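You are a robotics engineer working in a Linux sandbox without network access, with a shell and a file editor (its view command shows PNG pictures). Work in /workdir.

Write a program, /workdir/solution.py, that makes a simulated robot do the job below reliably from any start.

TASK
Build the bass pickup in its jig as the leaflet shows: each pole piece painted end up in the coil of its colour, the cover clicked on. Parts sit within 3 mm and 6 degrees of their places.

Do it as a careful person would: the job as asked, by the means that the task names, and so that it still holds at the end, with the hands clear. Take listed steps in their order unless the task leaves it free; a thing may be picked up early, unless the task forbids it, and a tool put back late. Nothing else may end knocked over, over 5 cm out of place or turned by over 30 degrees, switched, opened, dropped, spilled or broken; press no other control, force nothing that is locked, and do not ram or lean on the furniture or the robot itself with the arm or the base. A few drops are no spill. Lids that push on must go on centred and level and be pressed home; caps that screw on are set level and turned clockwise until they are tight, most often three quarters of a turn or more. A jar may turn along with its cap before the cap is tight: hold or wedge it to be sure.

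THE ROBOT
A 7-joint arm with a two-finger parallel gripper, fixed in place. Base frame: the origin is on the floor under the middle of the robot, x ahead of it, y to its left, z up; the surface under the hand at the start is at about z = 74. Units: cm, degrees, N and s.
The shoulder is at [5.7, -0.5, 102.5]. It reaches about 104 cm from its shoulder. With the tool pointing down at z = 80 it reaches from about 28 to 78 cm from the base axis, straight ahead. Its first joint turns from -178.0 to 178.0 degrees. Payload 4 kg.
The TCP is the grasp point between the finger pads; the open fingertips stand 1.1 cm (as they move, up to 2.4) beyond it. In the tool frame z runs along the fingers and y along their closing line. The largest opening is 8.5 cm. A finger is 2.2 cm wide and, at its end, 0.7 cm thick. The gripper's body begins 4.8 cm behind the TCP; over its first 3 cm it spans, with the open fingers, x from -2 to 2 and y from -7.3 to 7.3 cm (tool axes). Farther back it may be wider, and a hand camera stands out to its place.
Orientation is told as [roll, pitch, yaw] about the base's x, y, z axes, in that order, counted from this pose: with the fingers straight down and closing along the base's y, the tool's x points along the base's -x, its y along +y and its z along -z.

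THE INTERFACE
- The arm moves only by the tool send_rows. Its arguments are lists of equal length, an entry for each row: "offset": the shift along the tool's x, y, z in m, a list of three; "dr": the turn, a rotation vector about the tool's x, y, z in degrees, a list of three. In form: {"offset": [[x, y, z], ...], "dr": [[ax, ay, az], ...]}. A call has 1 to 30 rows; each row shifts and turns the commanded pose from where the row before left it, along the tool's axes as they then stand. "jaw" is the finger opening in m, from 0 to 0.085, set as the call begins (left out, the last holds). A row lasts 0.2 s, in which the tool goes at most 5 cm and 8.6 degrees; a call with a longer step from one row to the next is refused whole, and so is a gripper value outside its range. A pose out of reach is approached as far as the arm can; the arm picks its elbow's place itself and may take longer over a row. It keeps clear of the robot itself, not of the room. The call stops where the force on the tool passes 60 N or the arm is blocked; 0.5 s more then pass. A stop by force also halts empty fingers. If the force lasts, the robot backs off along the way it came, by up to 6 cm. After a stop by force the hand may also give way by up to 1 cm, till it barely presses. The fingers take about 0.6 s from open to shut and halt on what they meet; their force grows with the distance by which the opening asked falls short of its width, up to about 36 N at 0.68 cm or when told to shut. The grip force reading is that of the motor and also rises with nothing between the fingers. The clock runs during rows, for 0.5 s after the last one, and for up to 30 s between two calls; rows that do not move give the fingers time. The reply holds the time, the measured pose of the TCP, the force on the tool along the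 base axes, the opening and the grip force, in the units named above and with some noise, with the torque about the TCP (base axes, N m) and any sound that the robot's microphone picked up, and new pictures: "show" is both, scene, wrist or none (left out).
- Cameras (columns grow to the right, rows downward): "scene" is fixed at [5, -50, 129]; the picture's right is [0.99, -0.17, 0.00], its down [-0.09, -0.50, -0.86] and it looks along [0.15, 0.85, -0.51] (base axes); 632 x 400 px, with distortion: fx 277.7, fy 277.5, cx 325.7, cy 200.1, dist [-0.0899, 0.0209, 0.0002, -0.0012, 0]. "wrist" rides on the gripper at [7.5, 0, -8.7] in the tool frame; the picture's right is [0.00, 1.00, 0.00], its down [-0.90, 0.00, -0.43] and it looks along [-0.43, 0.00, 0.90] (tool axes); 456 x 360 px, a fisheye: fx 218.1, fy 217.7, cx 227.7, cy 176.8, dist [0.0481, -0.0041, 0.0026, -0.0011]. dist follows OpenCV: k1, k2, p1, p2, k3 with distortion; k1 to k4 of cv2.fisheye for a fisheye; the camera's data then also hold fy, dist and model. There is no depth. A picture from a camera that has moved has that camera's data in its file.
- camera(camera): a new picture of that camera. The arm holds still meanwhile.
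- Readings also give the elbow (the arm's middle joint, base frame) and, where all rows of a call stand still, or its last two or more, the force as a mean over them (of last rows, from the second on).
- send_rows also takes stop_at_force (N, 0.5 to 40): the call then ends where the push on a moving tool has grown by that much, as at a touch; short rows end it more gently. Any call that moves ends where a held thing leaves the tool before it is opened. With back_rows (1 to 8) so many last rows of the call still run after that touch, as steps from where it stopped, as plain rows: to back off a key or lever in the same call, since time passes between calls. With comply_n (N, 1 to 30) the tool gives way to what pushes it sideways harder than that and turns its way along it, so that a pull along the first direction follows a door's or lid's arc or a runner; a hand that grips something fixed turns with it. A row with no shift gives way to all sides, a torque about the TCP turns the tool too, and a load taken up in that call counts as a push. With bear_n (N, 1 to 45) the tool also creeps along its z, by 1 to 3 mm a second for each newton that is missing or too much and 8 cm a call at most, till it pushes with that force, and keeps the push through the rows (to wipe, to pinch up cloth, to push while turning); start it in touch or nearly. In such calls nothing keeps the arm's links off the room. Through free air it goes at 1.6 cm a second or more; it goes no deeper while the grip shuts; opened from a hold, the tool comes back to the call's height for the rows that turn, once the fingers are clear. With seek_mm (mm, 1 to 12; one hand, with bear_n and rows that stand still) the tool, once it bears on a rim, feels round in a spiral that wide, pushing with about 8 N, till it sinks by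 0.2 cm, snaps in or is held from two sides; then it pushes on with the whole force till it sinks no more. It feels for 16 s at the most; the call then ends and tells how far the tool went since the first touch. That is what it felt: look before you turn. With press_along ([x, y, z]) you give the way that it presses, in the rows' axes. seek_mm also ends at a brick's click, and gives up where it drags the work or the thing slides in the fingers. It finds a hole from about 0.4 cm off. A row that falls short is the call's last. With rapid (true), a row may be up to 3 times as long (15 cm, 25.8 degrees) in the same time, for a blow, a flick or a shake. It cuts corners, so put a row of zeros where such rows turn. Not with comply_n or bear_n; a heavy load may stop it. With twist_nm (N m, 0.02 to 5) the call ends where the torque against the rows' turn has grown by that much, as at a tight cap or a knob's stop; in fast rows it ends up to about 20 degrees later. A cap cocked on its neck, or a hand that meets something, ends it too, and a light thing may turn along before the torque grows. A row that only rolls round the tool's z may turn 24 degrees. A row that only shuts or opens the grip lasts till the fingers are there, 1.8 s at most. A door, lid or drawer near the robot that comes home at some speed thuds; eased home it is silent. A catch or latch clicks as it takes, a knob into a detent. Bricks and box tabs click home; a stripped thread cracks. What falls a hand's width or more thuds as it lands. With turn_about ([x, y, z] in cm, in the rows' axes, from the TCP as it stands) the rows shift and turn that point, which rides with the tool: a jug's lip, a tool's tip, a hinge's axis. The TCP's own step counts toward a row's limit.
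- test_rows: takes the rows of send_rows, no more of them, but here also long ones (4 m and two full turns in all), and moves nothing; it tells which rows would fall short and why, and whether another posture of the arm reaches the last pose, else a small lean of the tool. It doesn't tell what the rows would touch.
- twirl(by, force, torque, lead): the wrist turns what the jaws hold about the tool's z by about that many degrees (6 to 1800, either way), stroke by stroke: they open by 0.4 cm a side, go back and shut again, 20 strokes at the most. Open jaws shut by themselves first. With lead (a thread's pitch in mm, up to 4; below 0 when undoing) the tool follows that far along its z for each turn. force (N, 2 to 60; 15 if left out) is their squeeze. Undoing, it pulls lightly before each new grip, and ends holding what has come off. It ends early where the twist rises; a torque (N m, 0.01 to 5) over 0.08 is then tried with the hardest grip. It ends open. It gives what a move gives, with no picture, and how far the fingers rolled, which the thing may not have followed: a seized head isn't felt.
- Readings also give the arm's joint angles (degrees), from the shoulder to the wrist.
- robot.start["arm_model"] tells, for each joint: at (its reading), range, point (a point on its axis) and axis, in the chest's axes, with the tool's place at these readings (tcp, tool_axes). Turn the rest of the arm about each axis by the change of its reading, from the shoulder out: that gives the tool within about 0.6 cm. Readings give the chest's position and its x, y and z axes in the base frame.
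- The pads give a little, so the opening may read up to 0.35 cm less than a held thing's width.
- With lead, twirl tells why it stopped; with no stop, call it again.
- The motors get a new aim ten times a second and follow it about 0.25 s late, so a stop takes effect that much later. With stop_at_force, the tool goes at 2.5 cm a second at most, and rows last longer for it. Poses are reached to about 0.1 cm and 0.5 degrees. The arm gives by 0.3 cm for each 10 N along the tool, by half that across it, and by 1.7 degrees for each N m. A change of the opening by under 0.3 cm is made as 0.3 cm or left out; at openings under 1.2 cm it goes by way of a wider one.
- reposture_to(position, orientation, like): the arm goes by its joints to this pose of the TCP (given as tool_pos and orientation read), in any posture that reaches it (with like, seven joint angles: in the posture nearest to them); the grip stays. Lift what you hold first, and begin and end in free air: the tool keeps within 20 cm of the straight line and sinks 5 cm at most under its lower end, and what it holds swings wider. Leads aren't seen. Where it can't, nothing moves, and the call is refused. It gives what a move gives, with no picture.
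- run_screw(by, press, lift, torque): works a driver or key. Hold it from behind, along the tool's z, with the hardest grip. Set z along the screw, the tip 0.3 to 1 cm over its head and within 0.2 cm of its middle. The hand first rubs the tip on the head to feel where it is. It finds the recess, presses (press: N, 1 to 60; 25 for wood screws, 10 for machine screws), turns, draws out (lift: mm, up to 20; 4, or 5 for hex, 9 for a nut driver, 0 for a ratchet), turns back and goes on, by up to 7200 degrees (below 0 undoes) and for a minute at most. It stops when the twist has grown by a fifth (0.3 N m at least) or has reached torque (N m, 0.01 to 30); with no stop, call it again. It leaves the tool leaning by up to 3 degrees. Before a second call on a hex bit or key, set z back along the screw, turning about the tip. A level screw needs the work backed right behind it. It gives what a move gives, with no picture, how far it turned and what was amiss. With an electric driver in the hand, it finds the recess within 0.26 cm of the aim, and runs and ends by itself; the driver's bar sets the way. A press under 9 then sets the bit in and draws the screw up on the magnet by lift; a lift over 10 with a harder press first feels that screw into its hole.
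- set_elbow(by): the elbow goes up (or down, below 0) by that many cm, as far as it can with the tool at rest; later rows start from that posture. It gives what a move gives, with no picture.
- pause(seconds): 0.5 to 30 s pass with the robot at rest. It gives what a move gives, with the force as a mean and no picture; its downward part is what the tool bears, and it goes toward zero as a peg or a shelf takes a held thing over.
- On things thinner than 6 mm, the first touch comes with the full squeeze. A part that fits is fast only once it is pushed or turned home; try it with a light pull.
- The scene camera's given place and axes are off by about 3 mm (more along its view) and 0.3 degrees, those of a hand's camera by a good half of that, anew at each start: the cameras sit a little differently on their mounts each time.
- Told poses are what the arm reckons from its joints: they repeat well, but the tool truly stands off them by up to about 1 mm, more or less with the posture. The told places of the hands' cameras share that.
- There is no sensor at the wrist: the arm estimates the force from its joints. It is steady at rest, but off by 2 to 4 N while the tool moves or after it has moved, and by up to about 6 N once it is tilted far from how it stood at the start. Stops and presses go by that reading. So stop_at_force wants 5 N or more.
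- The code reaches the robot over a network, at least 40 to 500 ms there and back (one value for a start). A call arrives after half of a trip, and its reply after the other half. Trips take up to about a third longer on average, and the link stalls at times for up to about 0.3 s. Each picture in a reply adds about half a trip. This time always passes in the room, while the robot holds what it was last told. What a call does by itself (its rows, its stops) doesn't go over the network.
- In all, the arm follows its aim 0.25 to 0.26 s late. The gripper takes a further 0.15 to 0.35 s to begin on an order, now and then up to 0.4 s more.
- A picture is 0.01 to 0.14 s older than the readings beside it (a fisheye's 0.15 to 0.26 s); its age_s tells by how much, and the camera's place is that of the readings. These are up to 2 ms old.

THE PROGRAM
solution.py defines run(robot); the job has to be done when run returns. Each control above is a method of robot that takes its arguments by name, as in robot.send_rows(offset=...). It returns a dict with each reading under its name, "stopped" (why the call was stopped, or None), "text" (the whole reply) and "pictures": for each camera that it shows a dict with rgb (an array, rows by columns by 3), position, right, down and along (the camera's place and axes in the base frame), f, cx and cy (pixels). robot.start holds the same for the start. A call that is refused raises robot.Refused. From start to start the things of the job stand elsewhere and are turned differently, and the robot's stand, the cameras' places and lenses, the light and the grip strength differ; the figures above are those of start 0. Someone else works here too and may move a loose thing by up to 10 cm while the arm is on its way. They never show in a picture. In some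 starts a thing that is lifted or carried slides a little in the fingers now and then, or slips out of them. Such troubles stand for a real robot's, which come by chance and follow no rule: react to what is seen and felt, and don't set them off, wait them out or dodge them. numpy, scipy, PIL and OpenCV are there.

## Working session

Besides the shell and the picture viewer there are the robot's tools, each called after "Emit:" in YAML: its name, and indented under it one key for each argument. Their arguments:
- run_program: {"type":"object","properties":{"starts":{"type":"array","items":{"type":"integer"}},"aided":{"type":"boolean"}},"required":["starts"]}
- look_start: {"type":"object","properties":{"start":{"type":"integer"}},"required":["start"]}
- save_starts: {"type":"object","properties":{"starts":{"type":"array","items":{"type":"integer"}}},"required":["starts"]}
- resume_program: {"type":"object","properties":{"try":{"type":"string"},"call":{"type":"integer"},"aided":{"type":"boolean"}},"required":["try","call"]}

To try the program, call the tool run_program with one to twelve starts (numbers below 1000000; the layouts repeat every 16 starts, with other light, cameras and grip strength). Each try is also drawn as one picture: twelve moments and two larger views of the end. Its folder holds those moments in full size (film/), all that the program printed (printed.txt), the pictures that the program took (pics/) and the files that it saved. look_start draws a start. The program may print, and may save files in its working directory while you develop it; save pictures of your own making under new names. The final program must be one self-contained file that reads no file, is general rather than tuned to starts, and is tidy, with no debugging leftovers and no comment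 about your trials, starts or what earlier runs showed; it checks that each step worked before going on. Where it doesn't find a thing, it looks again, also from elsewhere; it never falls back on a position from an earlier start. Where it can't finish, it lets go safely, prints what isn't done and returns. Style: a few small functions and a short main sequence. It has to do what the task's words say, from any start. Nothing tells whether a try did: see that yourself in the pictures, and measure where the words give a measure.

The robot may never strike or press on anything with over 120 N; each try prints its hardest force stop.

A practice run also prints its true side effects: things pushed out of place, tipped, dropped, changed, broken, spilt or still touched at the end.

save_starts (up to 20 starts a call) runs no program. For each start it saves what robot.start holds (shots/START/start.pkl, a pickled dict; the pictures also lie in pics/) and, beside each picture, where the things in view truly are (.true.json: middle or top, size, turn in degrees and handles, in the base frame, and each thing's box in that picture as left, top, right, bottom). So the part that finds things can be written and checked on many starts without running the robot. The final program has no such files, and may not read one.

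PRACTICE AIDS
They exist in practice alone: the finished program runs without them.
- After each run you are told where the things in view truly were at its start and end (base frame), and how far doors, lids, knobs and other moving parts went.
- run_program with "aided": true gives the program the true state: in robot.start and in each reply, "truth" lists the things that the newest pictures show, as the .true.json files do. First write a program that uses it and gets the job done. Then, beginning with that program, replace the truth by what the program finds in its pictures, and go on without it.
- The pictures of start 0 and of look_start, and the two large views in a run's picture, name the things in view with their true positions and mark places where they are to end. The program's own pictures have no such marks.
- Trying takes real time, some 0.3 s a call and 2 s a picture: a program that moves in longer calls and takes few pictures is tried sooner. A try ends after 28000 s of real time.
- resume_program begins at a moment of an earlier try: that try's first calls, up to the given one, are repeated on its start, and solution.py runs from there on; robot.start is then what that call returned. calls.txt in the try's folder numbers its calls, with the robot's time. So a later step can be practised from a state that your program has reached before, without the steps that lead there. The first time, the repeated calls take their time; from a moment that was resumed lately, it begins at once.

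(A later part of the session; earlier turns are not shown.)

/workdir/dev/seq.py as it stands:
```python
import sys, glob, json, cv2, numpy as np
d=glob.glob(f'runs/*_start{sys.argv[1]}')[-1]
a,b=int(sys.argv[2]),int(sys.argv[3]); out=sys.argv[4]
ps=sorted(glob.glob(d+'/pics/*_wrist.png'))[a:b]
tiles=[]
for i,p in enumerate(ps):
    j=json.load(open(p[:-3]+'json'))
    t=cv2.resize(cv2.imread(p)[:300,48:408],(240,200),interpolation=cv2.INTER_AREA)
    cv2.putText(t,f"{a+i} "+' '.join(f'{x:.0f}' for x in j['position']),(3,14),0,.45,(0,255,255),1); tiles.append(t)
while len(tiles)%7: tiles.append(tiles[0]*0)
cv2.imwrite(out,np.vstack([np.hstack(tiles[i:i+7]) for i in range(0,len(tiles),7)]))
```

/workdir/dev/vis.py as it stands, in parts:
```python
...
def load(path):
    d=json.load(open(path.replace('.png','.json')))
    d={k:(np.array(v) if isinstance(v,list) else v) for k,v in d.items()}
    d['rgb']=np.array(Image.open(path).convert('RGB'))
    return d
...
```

```bash
cd /workdir; python dev/endview.py 058 059; cat runs/05[89]_*/printed.txt | wc -c; python dev/seq.py 4005 58 72 /tmp/a0.png; python dev/seq.py 4006 9 30 /tmp/a1.png;  python dev/seq.py 4009 9 37 /tmp/a2.png; python - <<'E'
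import cv2, numpy as np
cv2.imwrite('/tmp/a.png', np.vstack([cv2.imread(f'/tmp/a{i}.png') for i in (0,1,2)]))
E
```

```text
runs/058_start4000 71 printed: '' watch [((74, -7, 99), 1), ((74, 4, 99), 1)]
runs/058_start4001 71 printed: '' watch [((69, -2, 99), 1), ((69, 9, 99), 1)]
runs/058_start4002 74 printed: '' watch [((69, 3, 99), 1), ((69, 14, 99), 1)]
runs/058_start4003 71 printed: '' watch [((69, 8, 99), 1), ((69, 19, 99), 1)]
runs/058_start4004 71 printed: '' watch [((69, -7, 99), 1), ((69, 4, 99), 1)]
runs/058_start4005 71 printed: '' watch [((74, 3, 99), 1), ((74, 14, 99), 1)]
runs/058_start4006 82 printed: '' watch [((74, -12, 99), 1), ((74, -1, 99), 1)]
runs/058_start4007 72 printed: '' watch [((64, -12, 99), 1), ((64, -1, 99), 1)]
runs/059_start4008 75 printed: '' watch [((69, 3, 99), 1), ((69, 14, 99), 1)]
runs/059_start4009 79 printed: '' watch [((64, -2, 99), 1), ((64, 9, 99), 1)]
runs/059_start4010 72 printed: '' watch [((69, -2, 99), 1), ((69, 9, 99), 1)]
runs/059_start4011 71 printed: '' watch [((64, -7, 99), 1), ((64, 4, 99), 1)]
runs/059_start4012 78 printed: '' watch [((74, -7, 99), 1), ((74, 4, 99), 1)]
runs/059_start4013 119 printed: '' watch [((69, 3, 99), 5), ((69, 14, 99), 5)]
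runs/059_start4014 71 printed: '' watch [((64, -7, 99), 1), ((64, 4, 99), 1)]
runs/059_start4015 71 printed: '' watch [((64, 8, 99), 1), ((64, 19, 99), 1)]
0
```

View /tmp/ends.png

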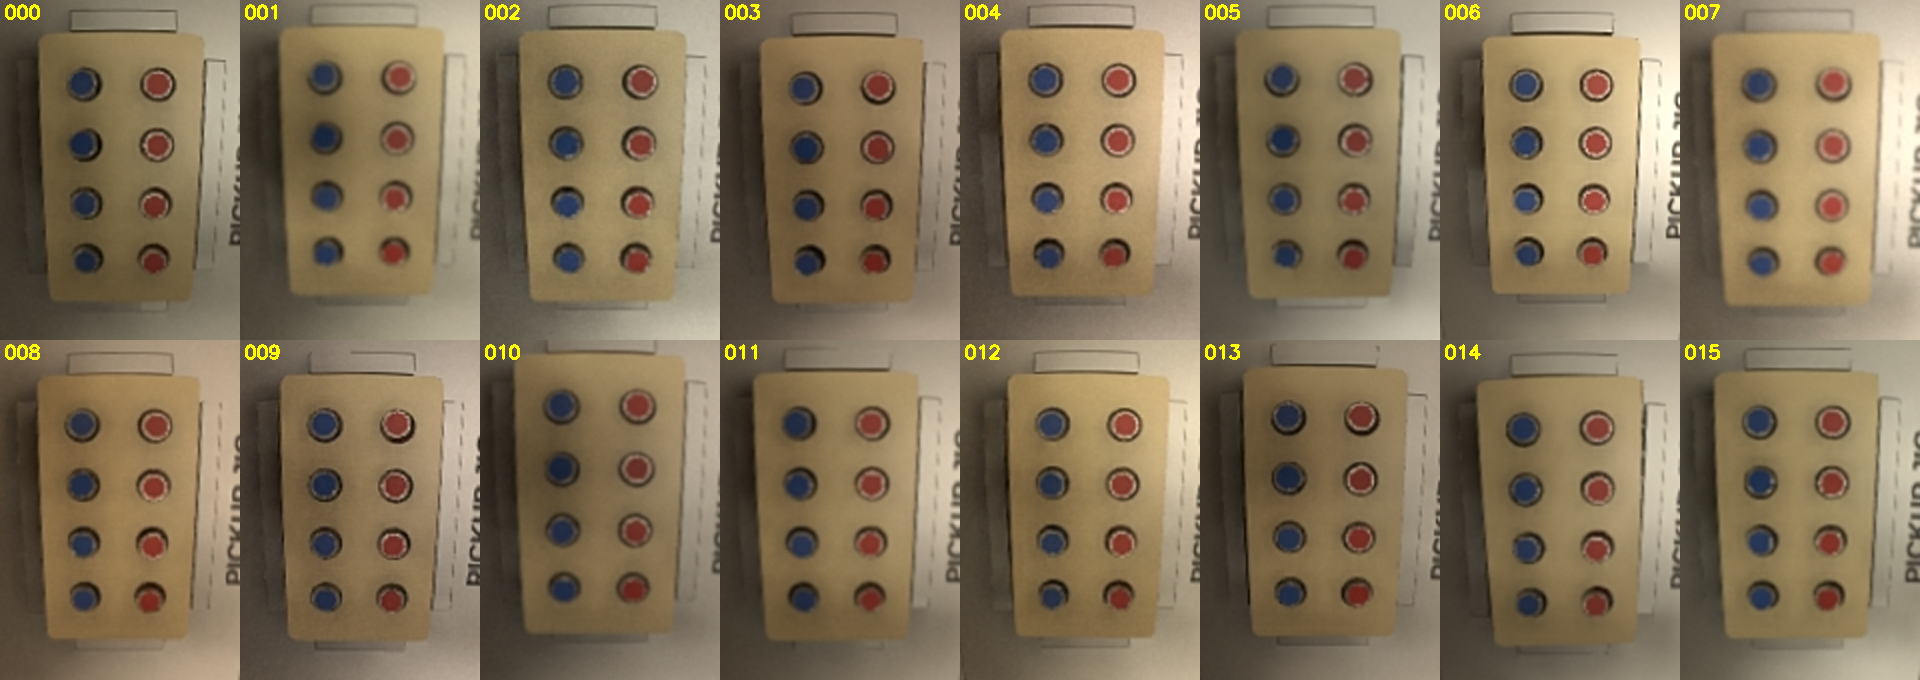

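View /tmp/a.png

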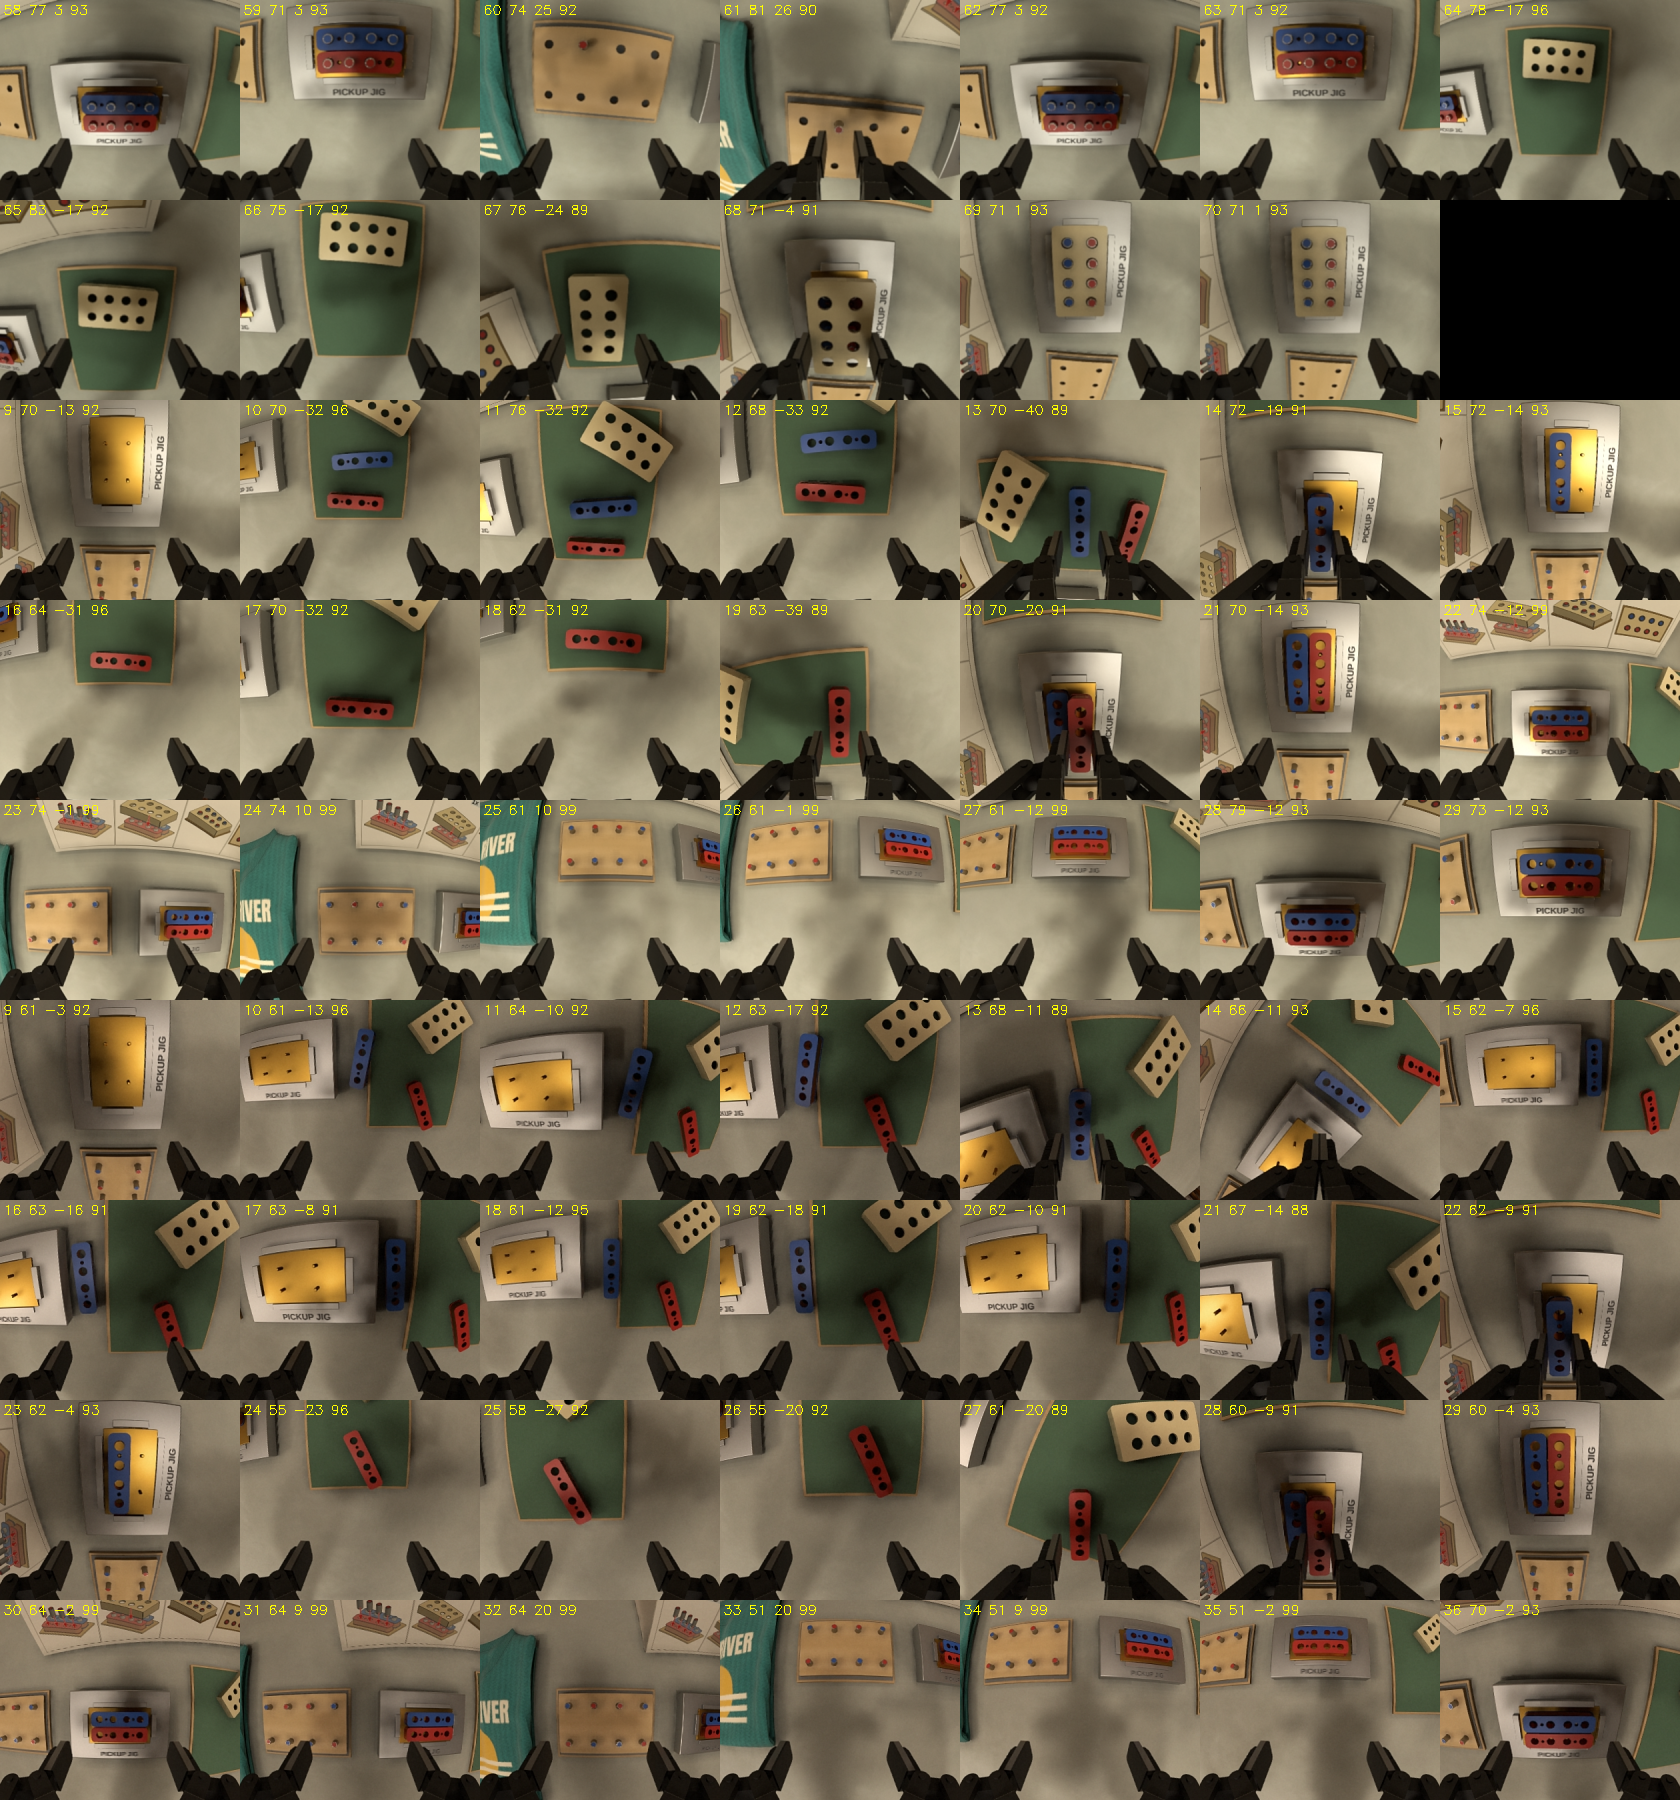

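```bash
cd /workdir; python dev/seq.py 4006 63 84 /tmp/a0.png; python dev/seq.py 4008 64 78 /tmp/a1.png;  python dev/seq.py 4012 64 78 /tmp/a2.png; python dev/seq.py 4007 65 72 /tmp/a3.png; python dev/seq.py 4010 65 72 /tmp/a4.png; python dev/seq.py 4013 56 119 /tmp/b.png; python - <<'E'
import cv2, numpy as np
cv2.imwrite('/tmp/a.png', np.vstack([cv2.imread(f'/tmp/a{i}.png') for i in range(5)]))
E
python - <<'E'
import glob,json
for s in (4006,4007,4008,4010,4012,4013):
    d=glob.glob(f'/workdir/runs/*_start{s}')[-1]
    P=[json.load(open(p))['position'] for p in sorted(glob.glob(d+'/pics/*_wrist.json'))]
    print(s,'first watch picture',next(i for i,p in enumerate(P) if i>12 and 98.5<p[2]<100),'(22 without trouble)')
E
```

```text
4006 first watch picture 22 (22 without trouble)
4007 first watch picture 22 (22 without trouble)
4008 first watch picture 26 (22 without trouble)
4010 first watch picture 22 (22 without trouble)
4012 first watch picture 26 (22 without trouble)
4013 first watch picture 27 (22 without trouble)
```

View /tmp/a.png

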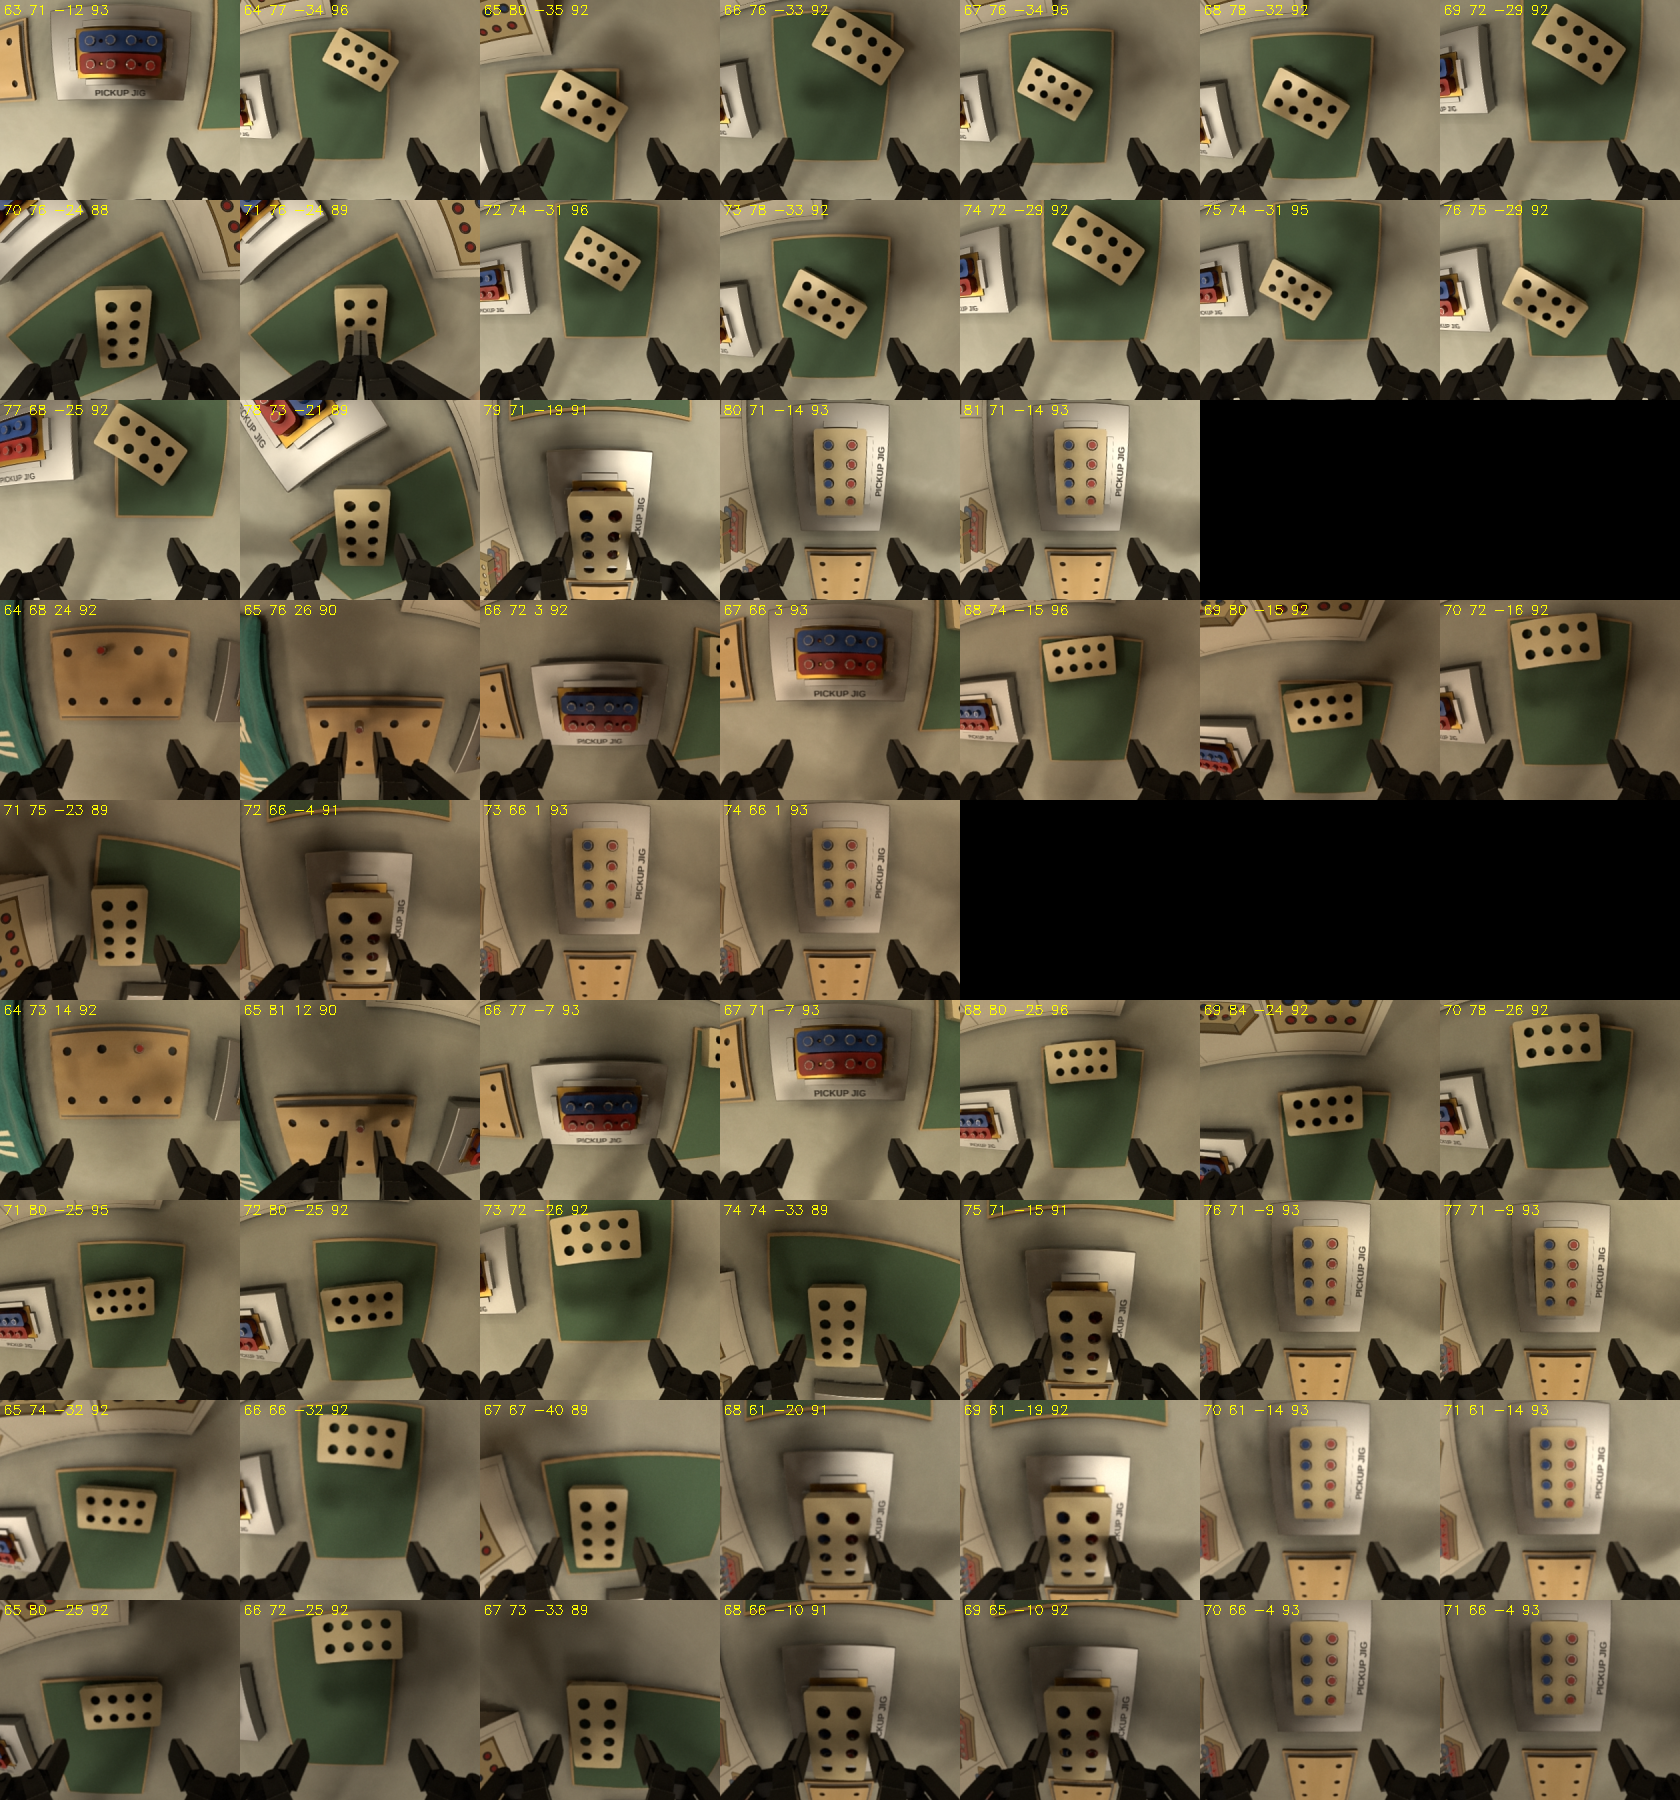

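View /tmp/b.png

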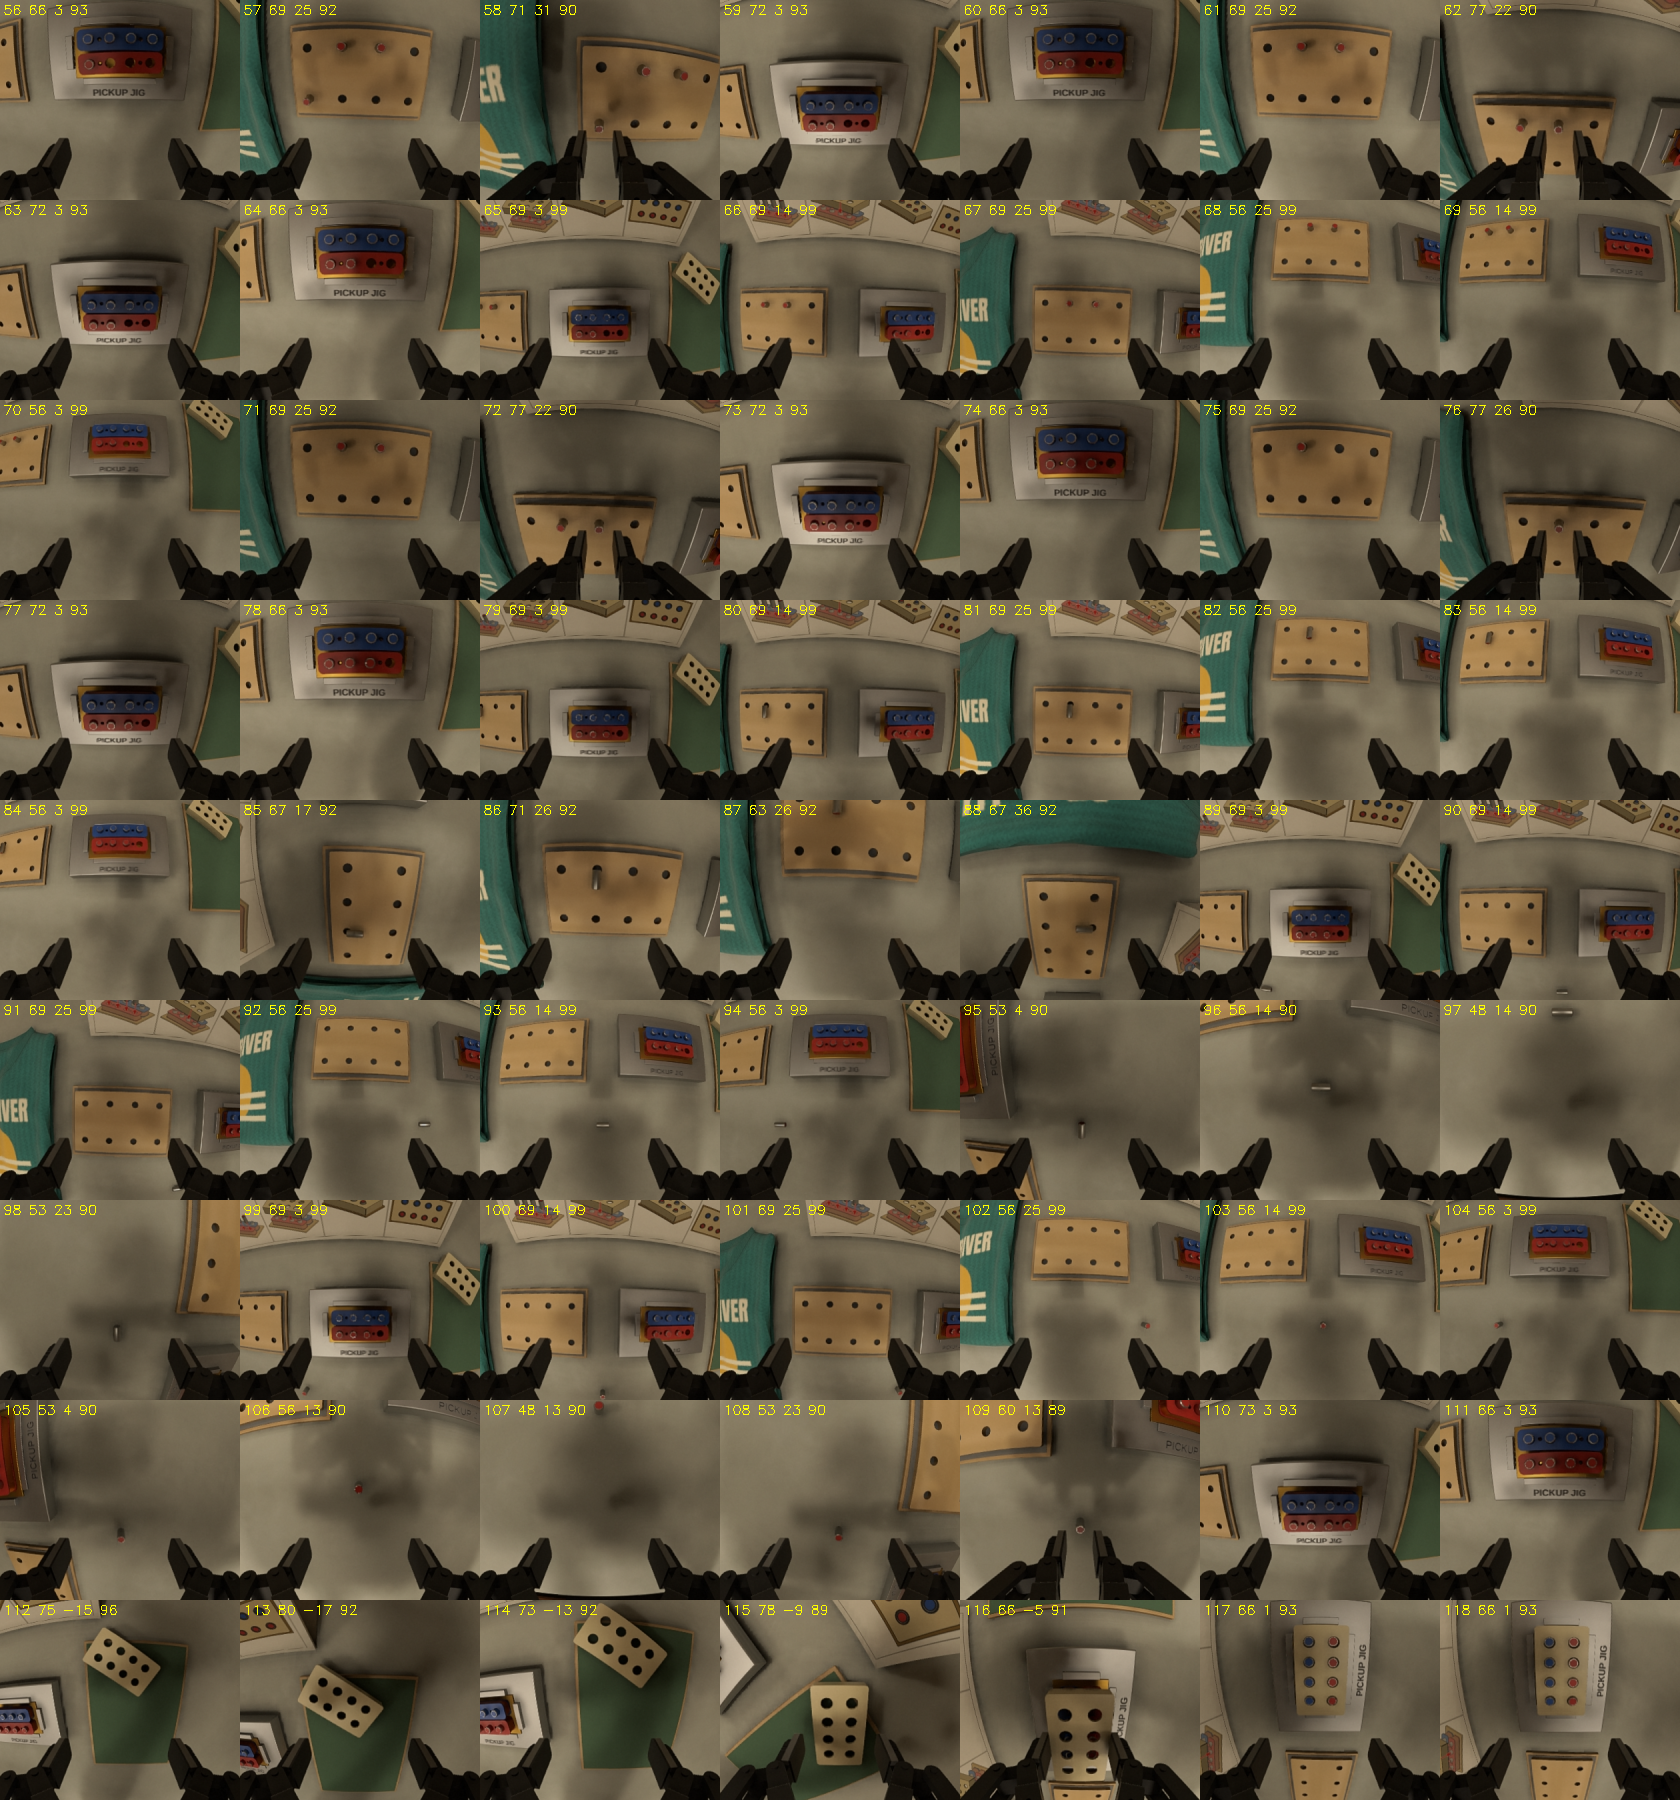

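```bash
cd /workdir; python dev/seq.py 4008 12 26 /tmp/a0.png; python dev/seq.py 4012 12 26 /tmp/a1.png; python dev/seq.py 4013 13 27 /tmp/a2.png; python - <<'E'
import cv2, numpy as np
cv2.imwrite('/tmp/a.png', np.vstack([cv2.imread(f'/tmp/a{i}.png') for i in range(3)]))
E
cmp dev/sol_v9.py solution.py && cmp runs/059_start4015/solution.py solution.py && echo 'solution.py is the tested file'
```

```text
solution.py is the tested file
```

View /tmp/a.png

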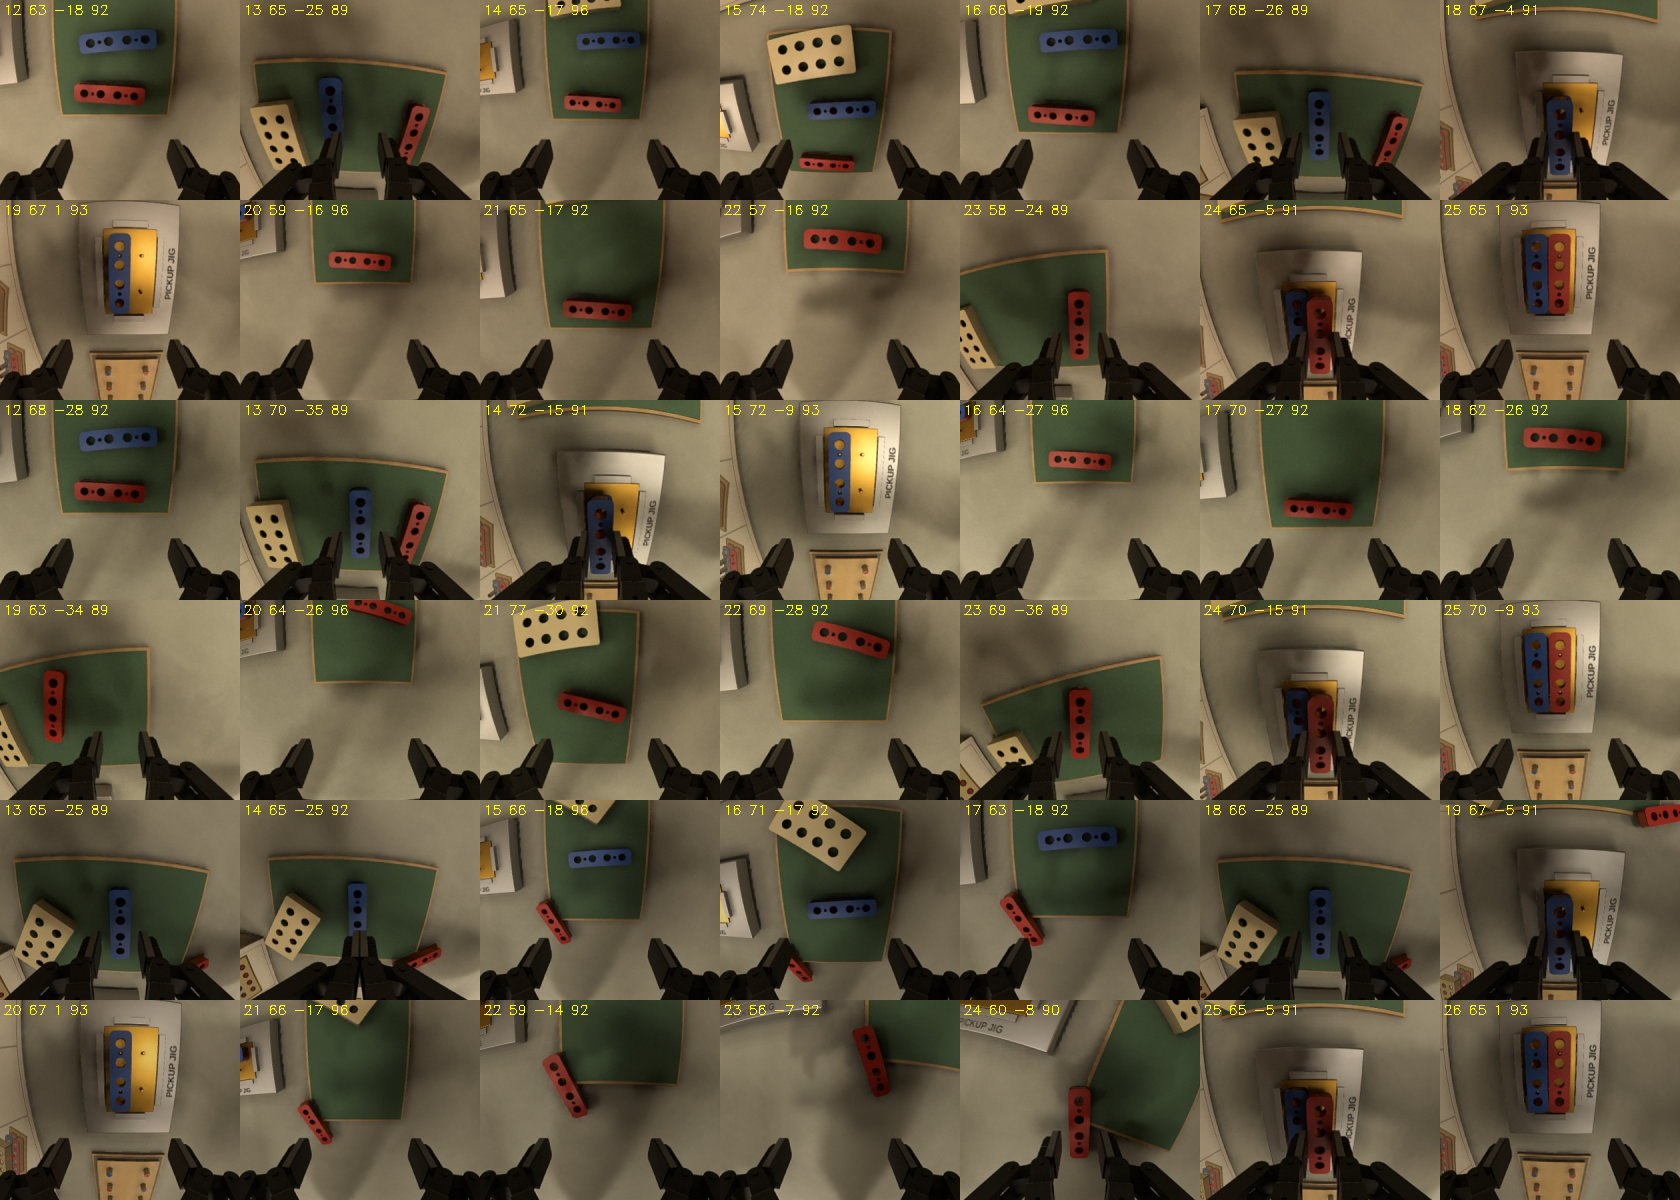

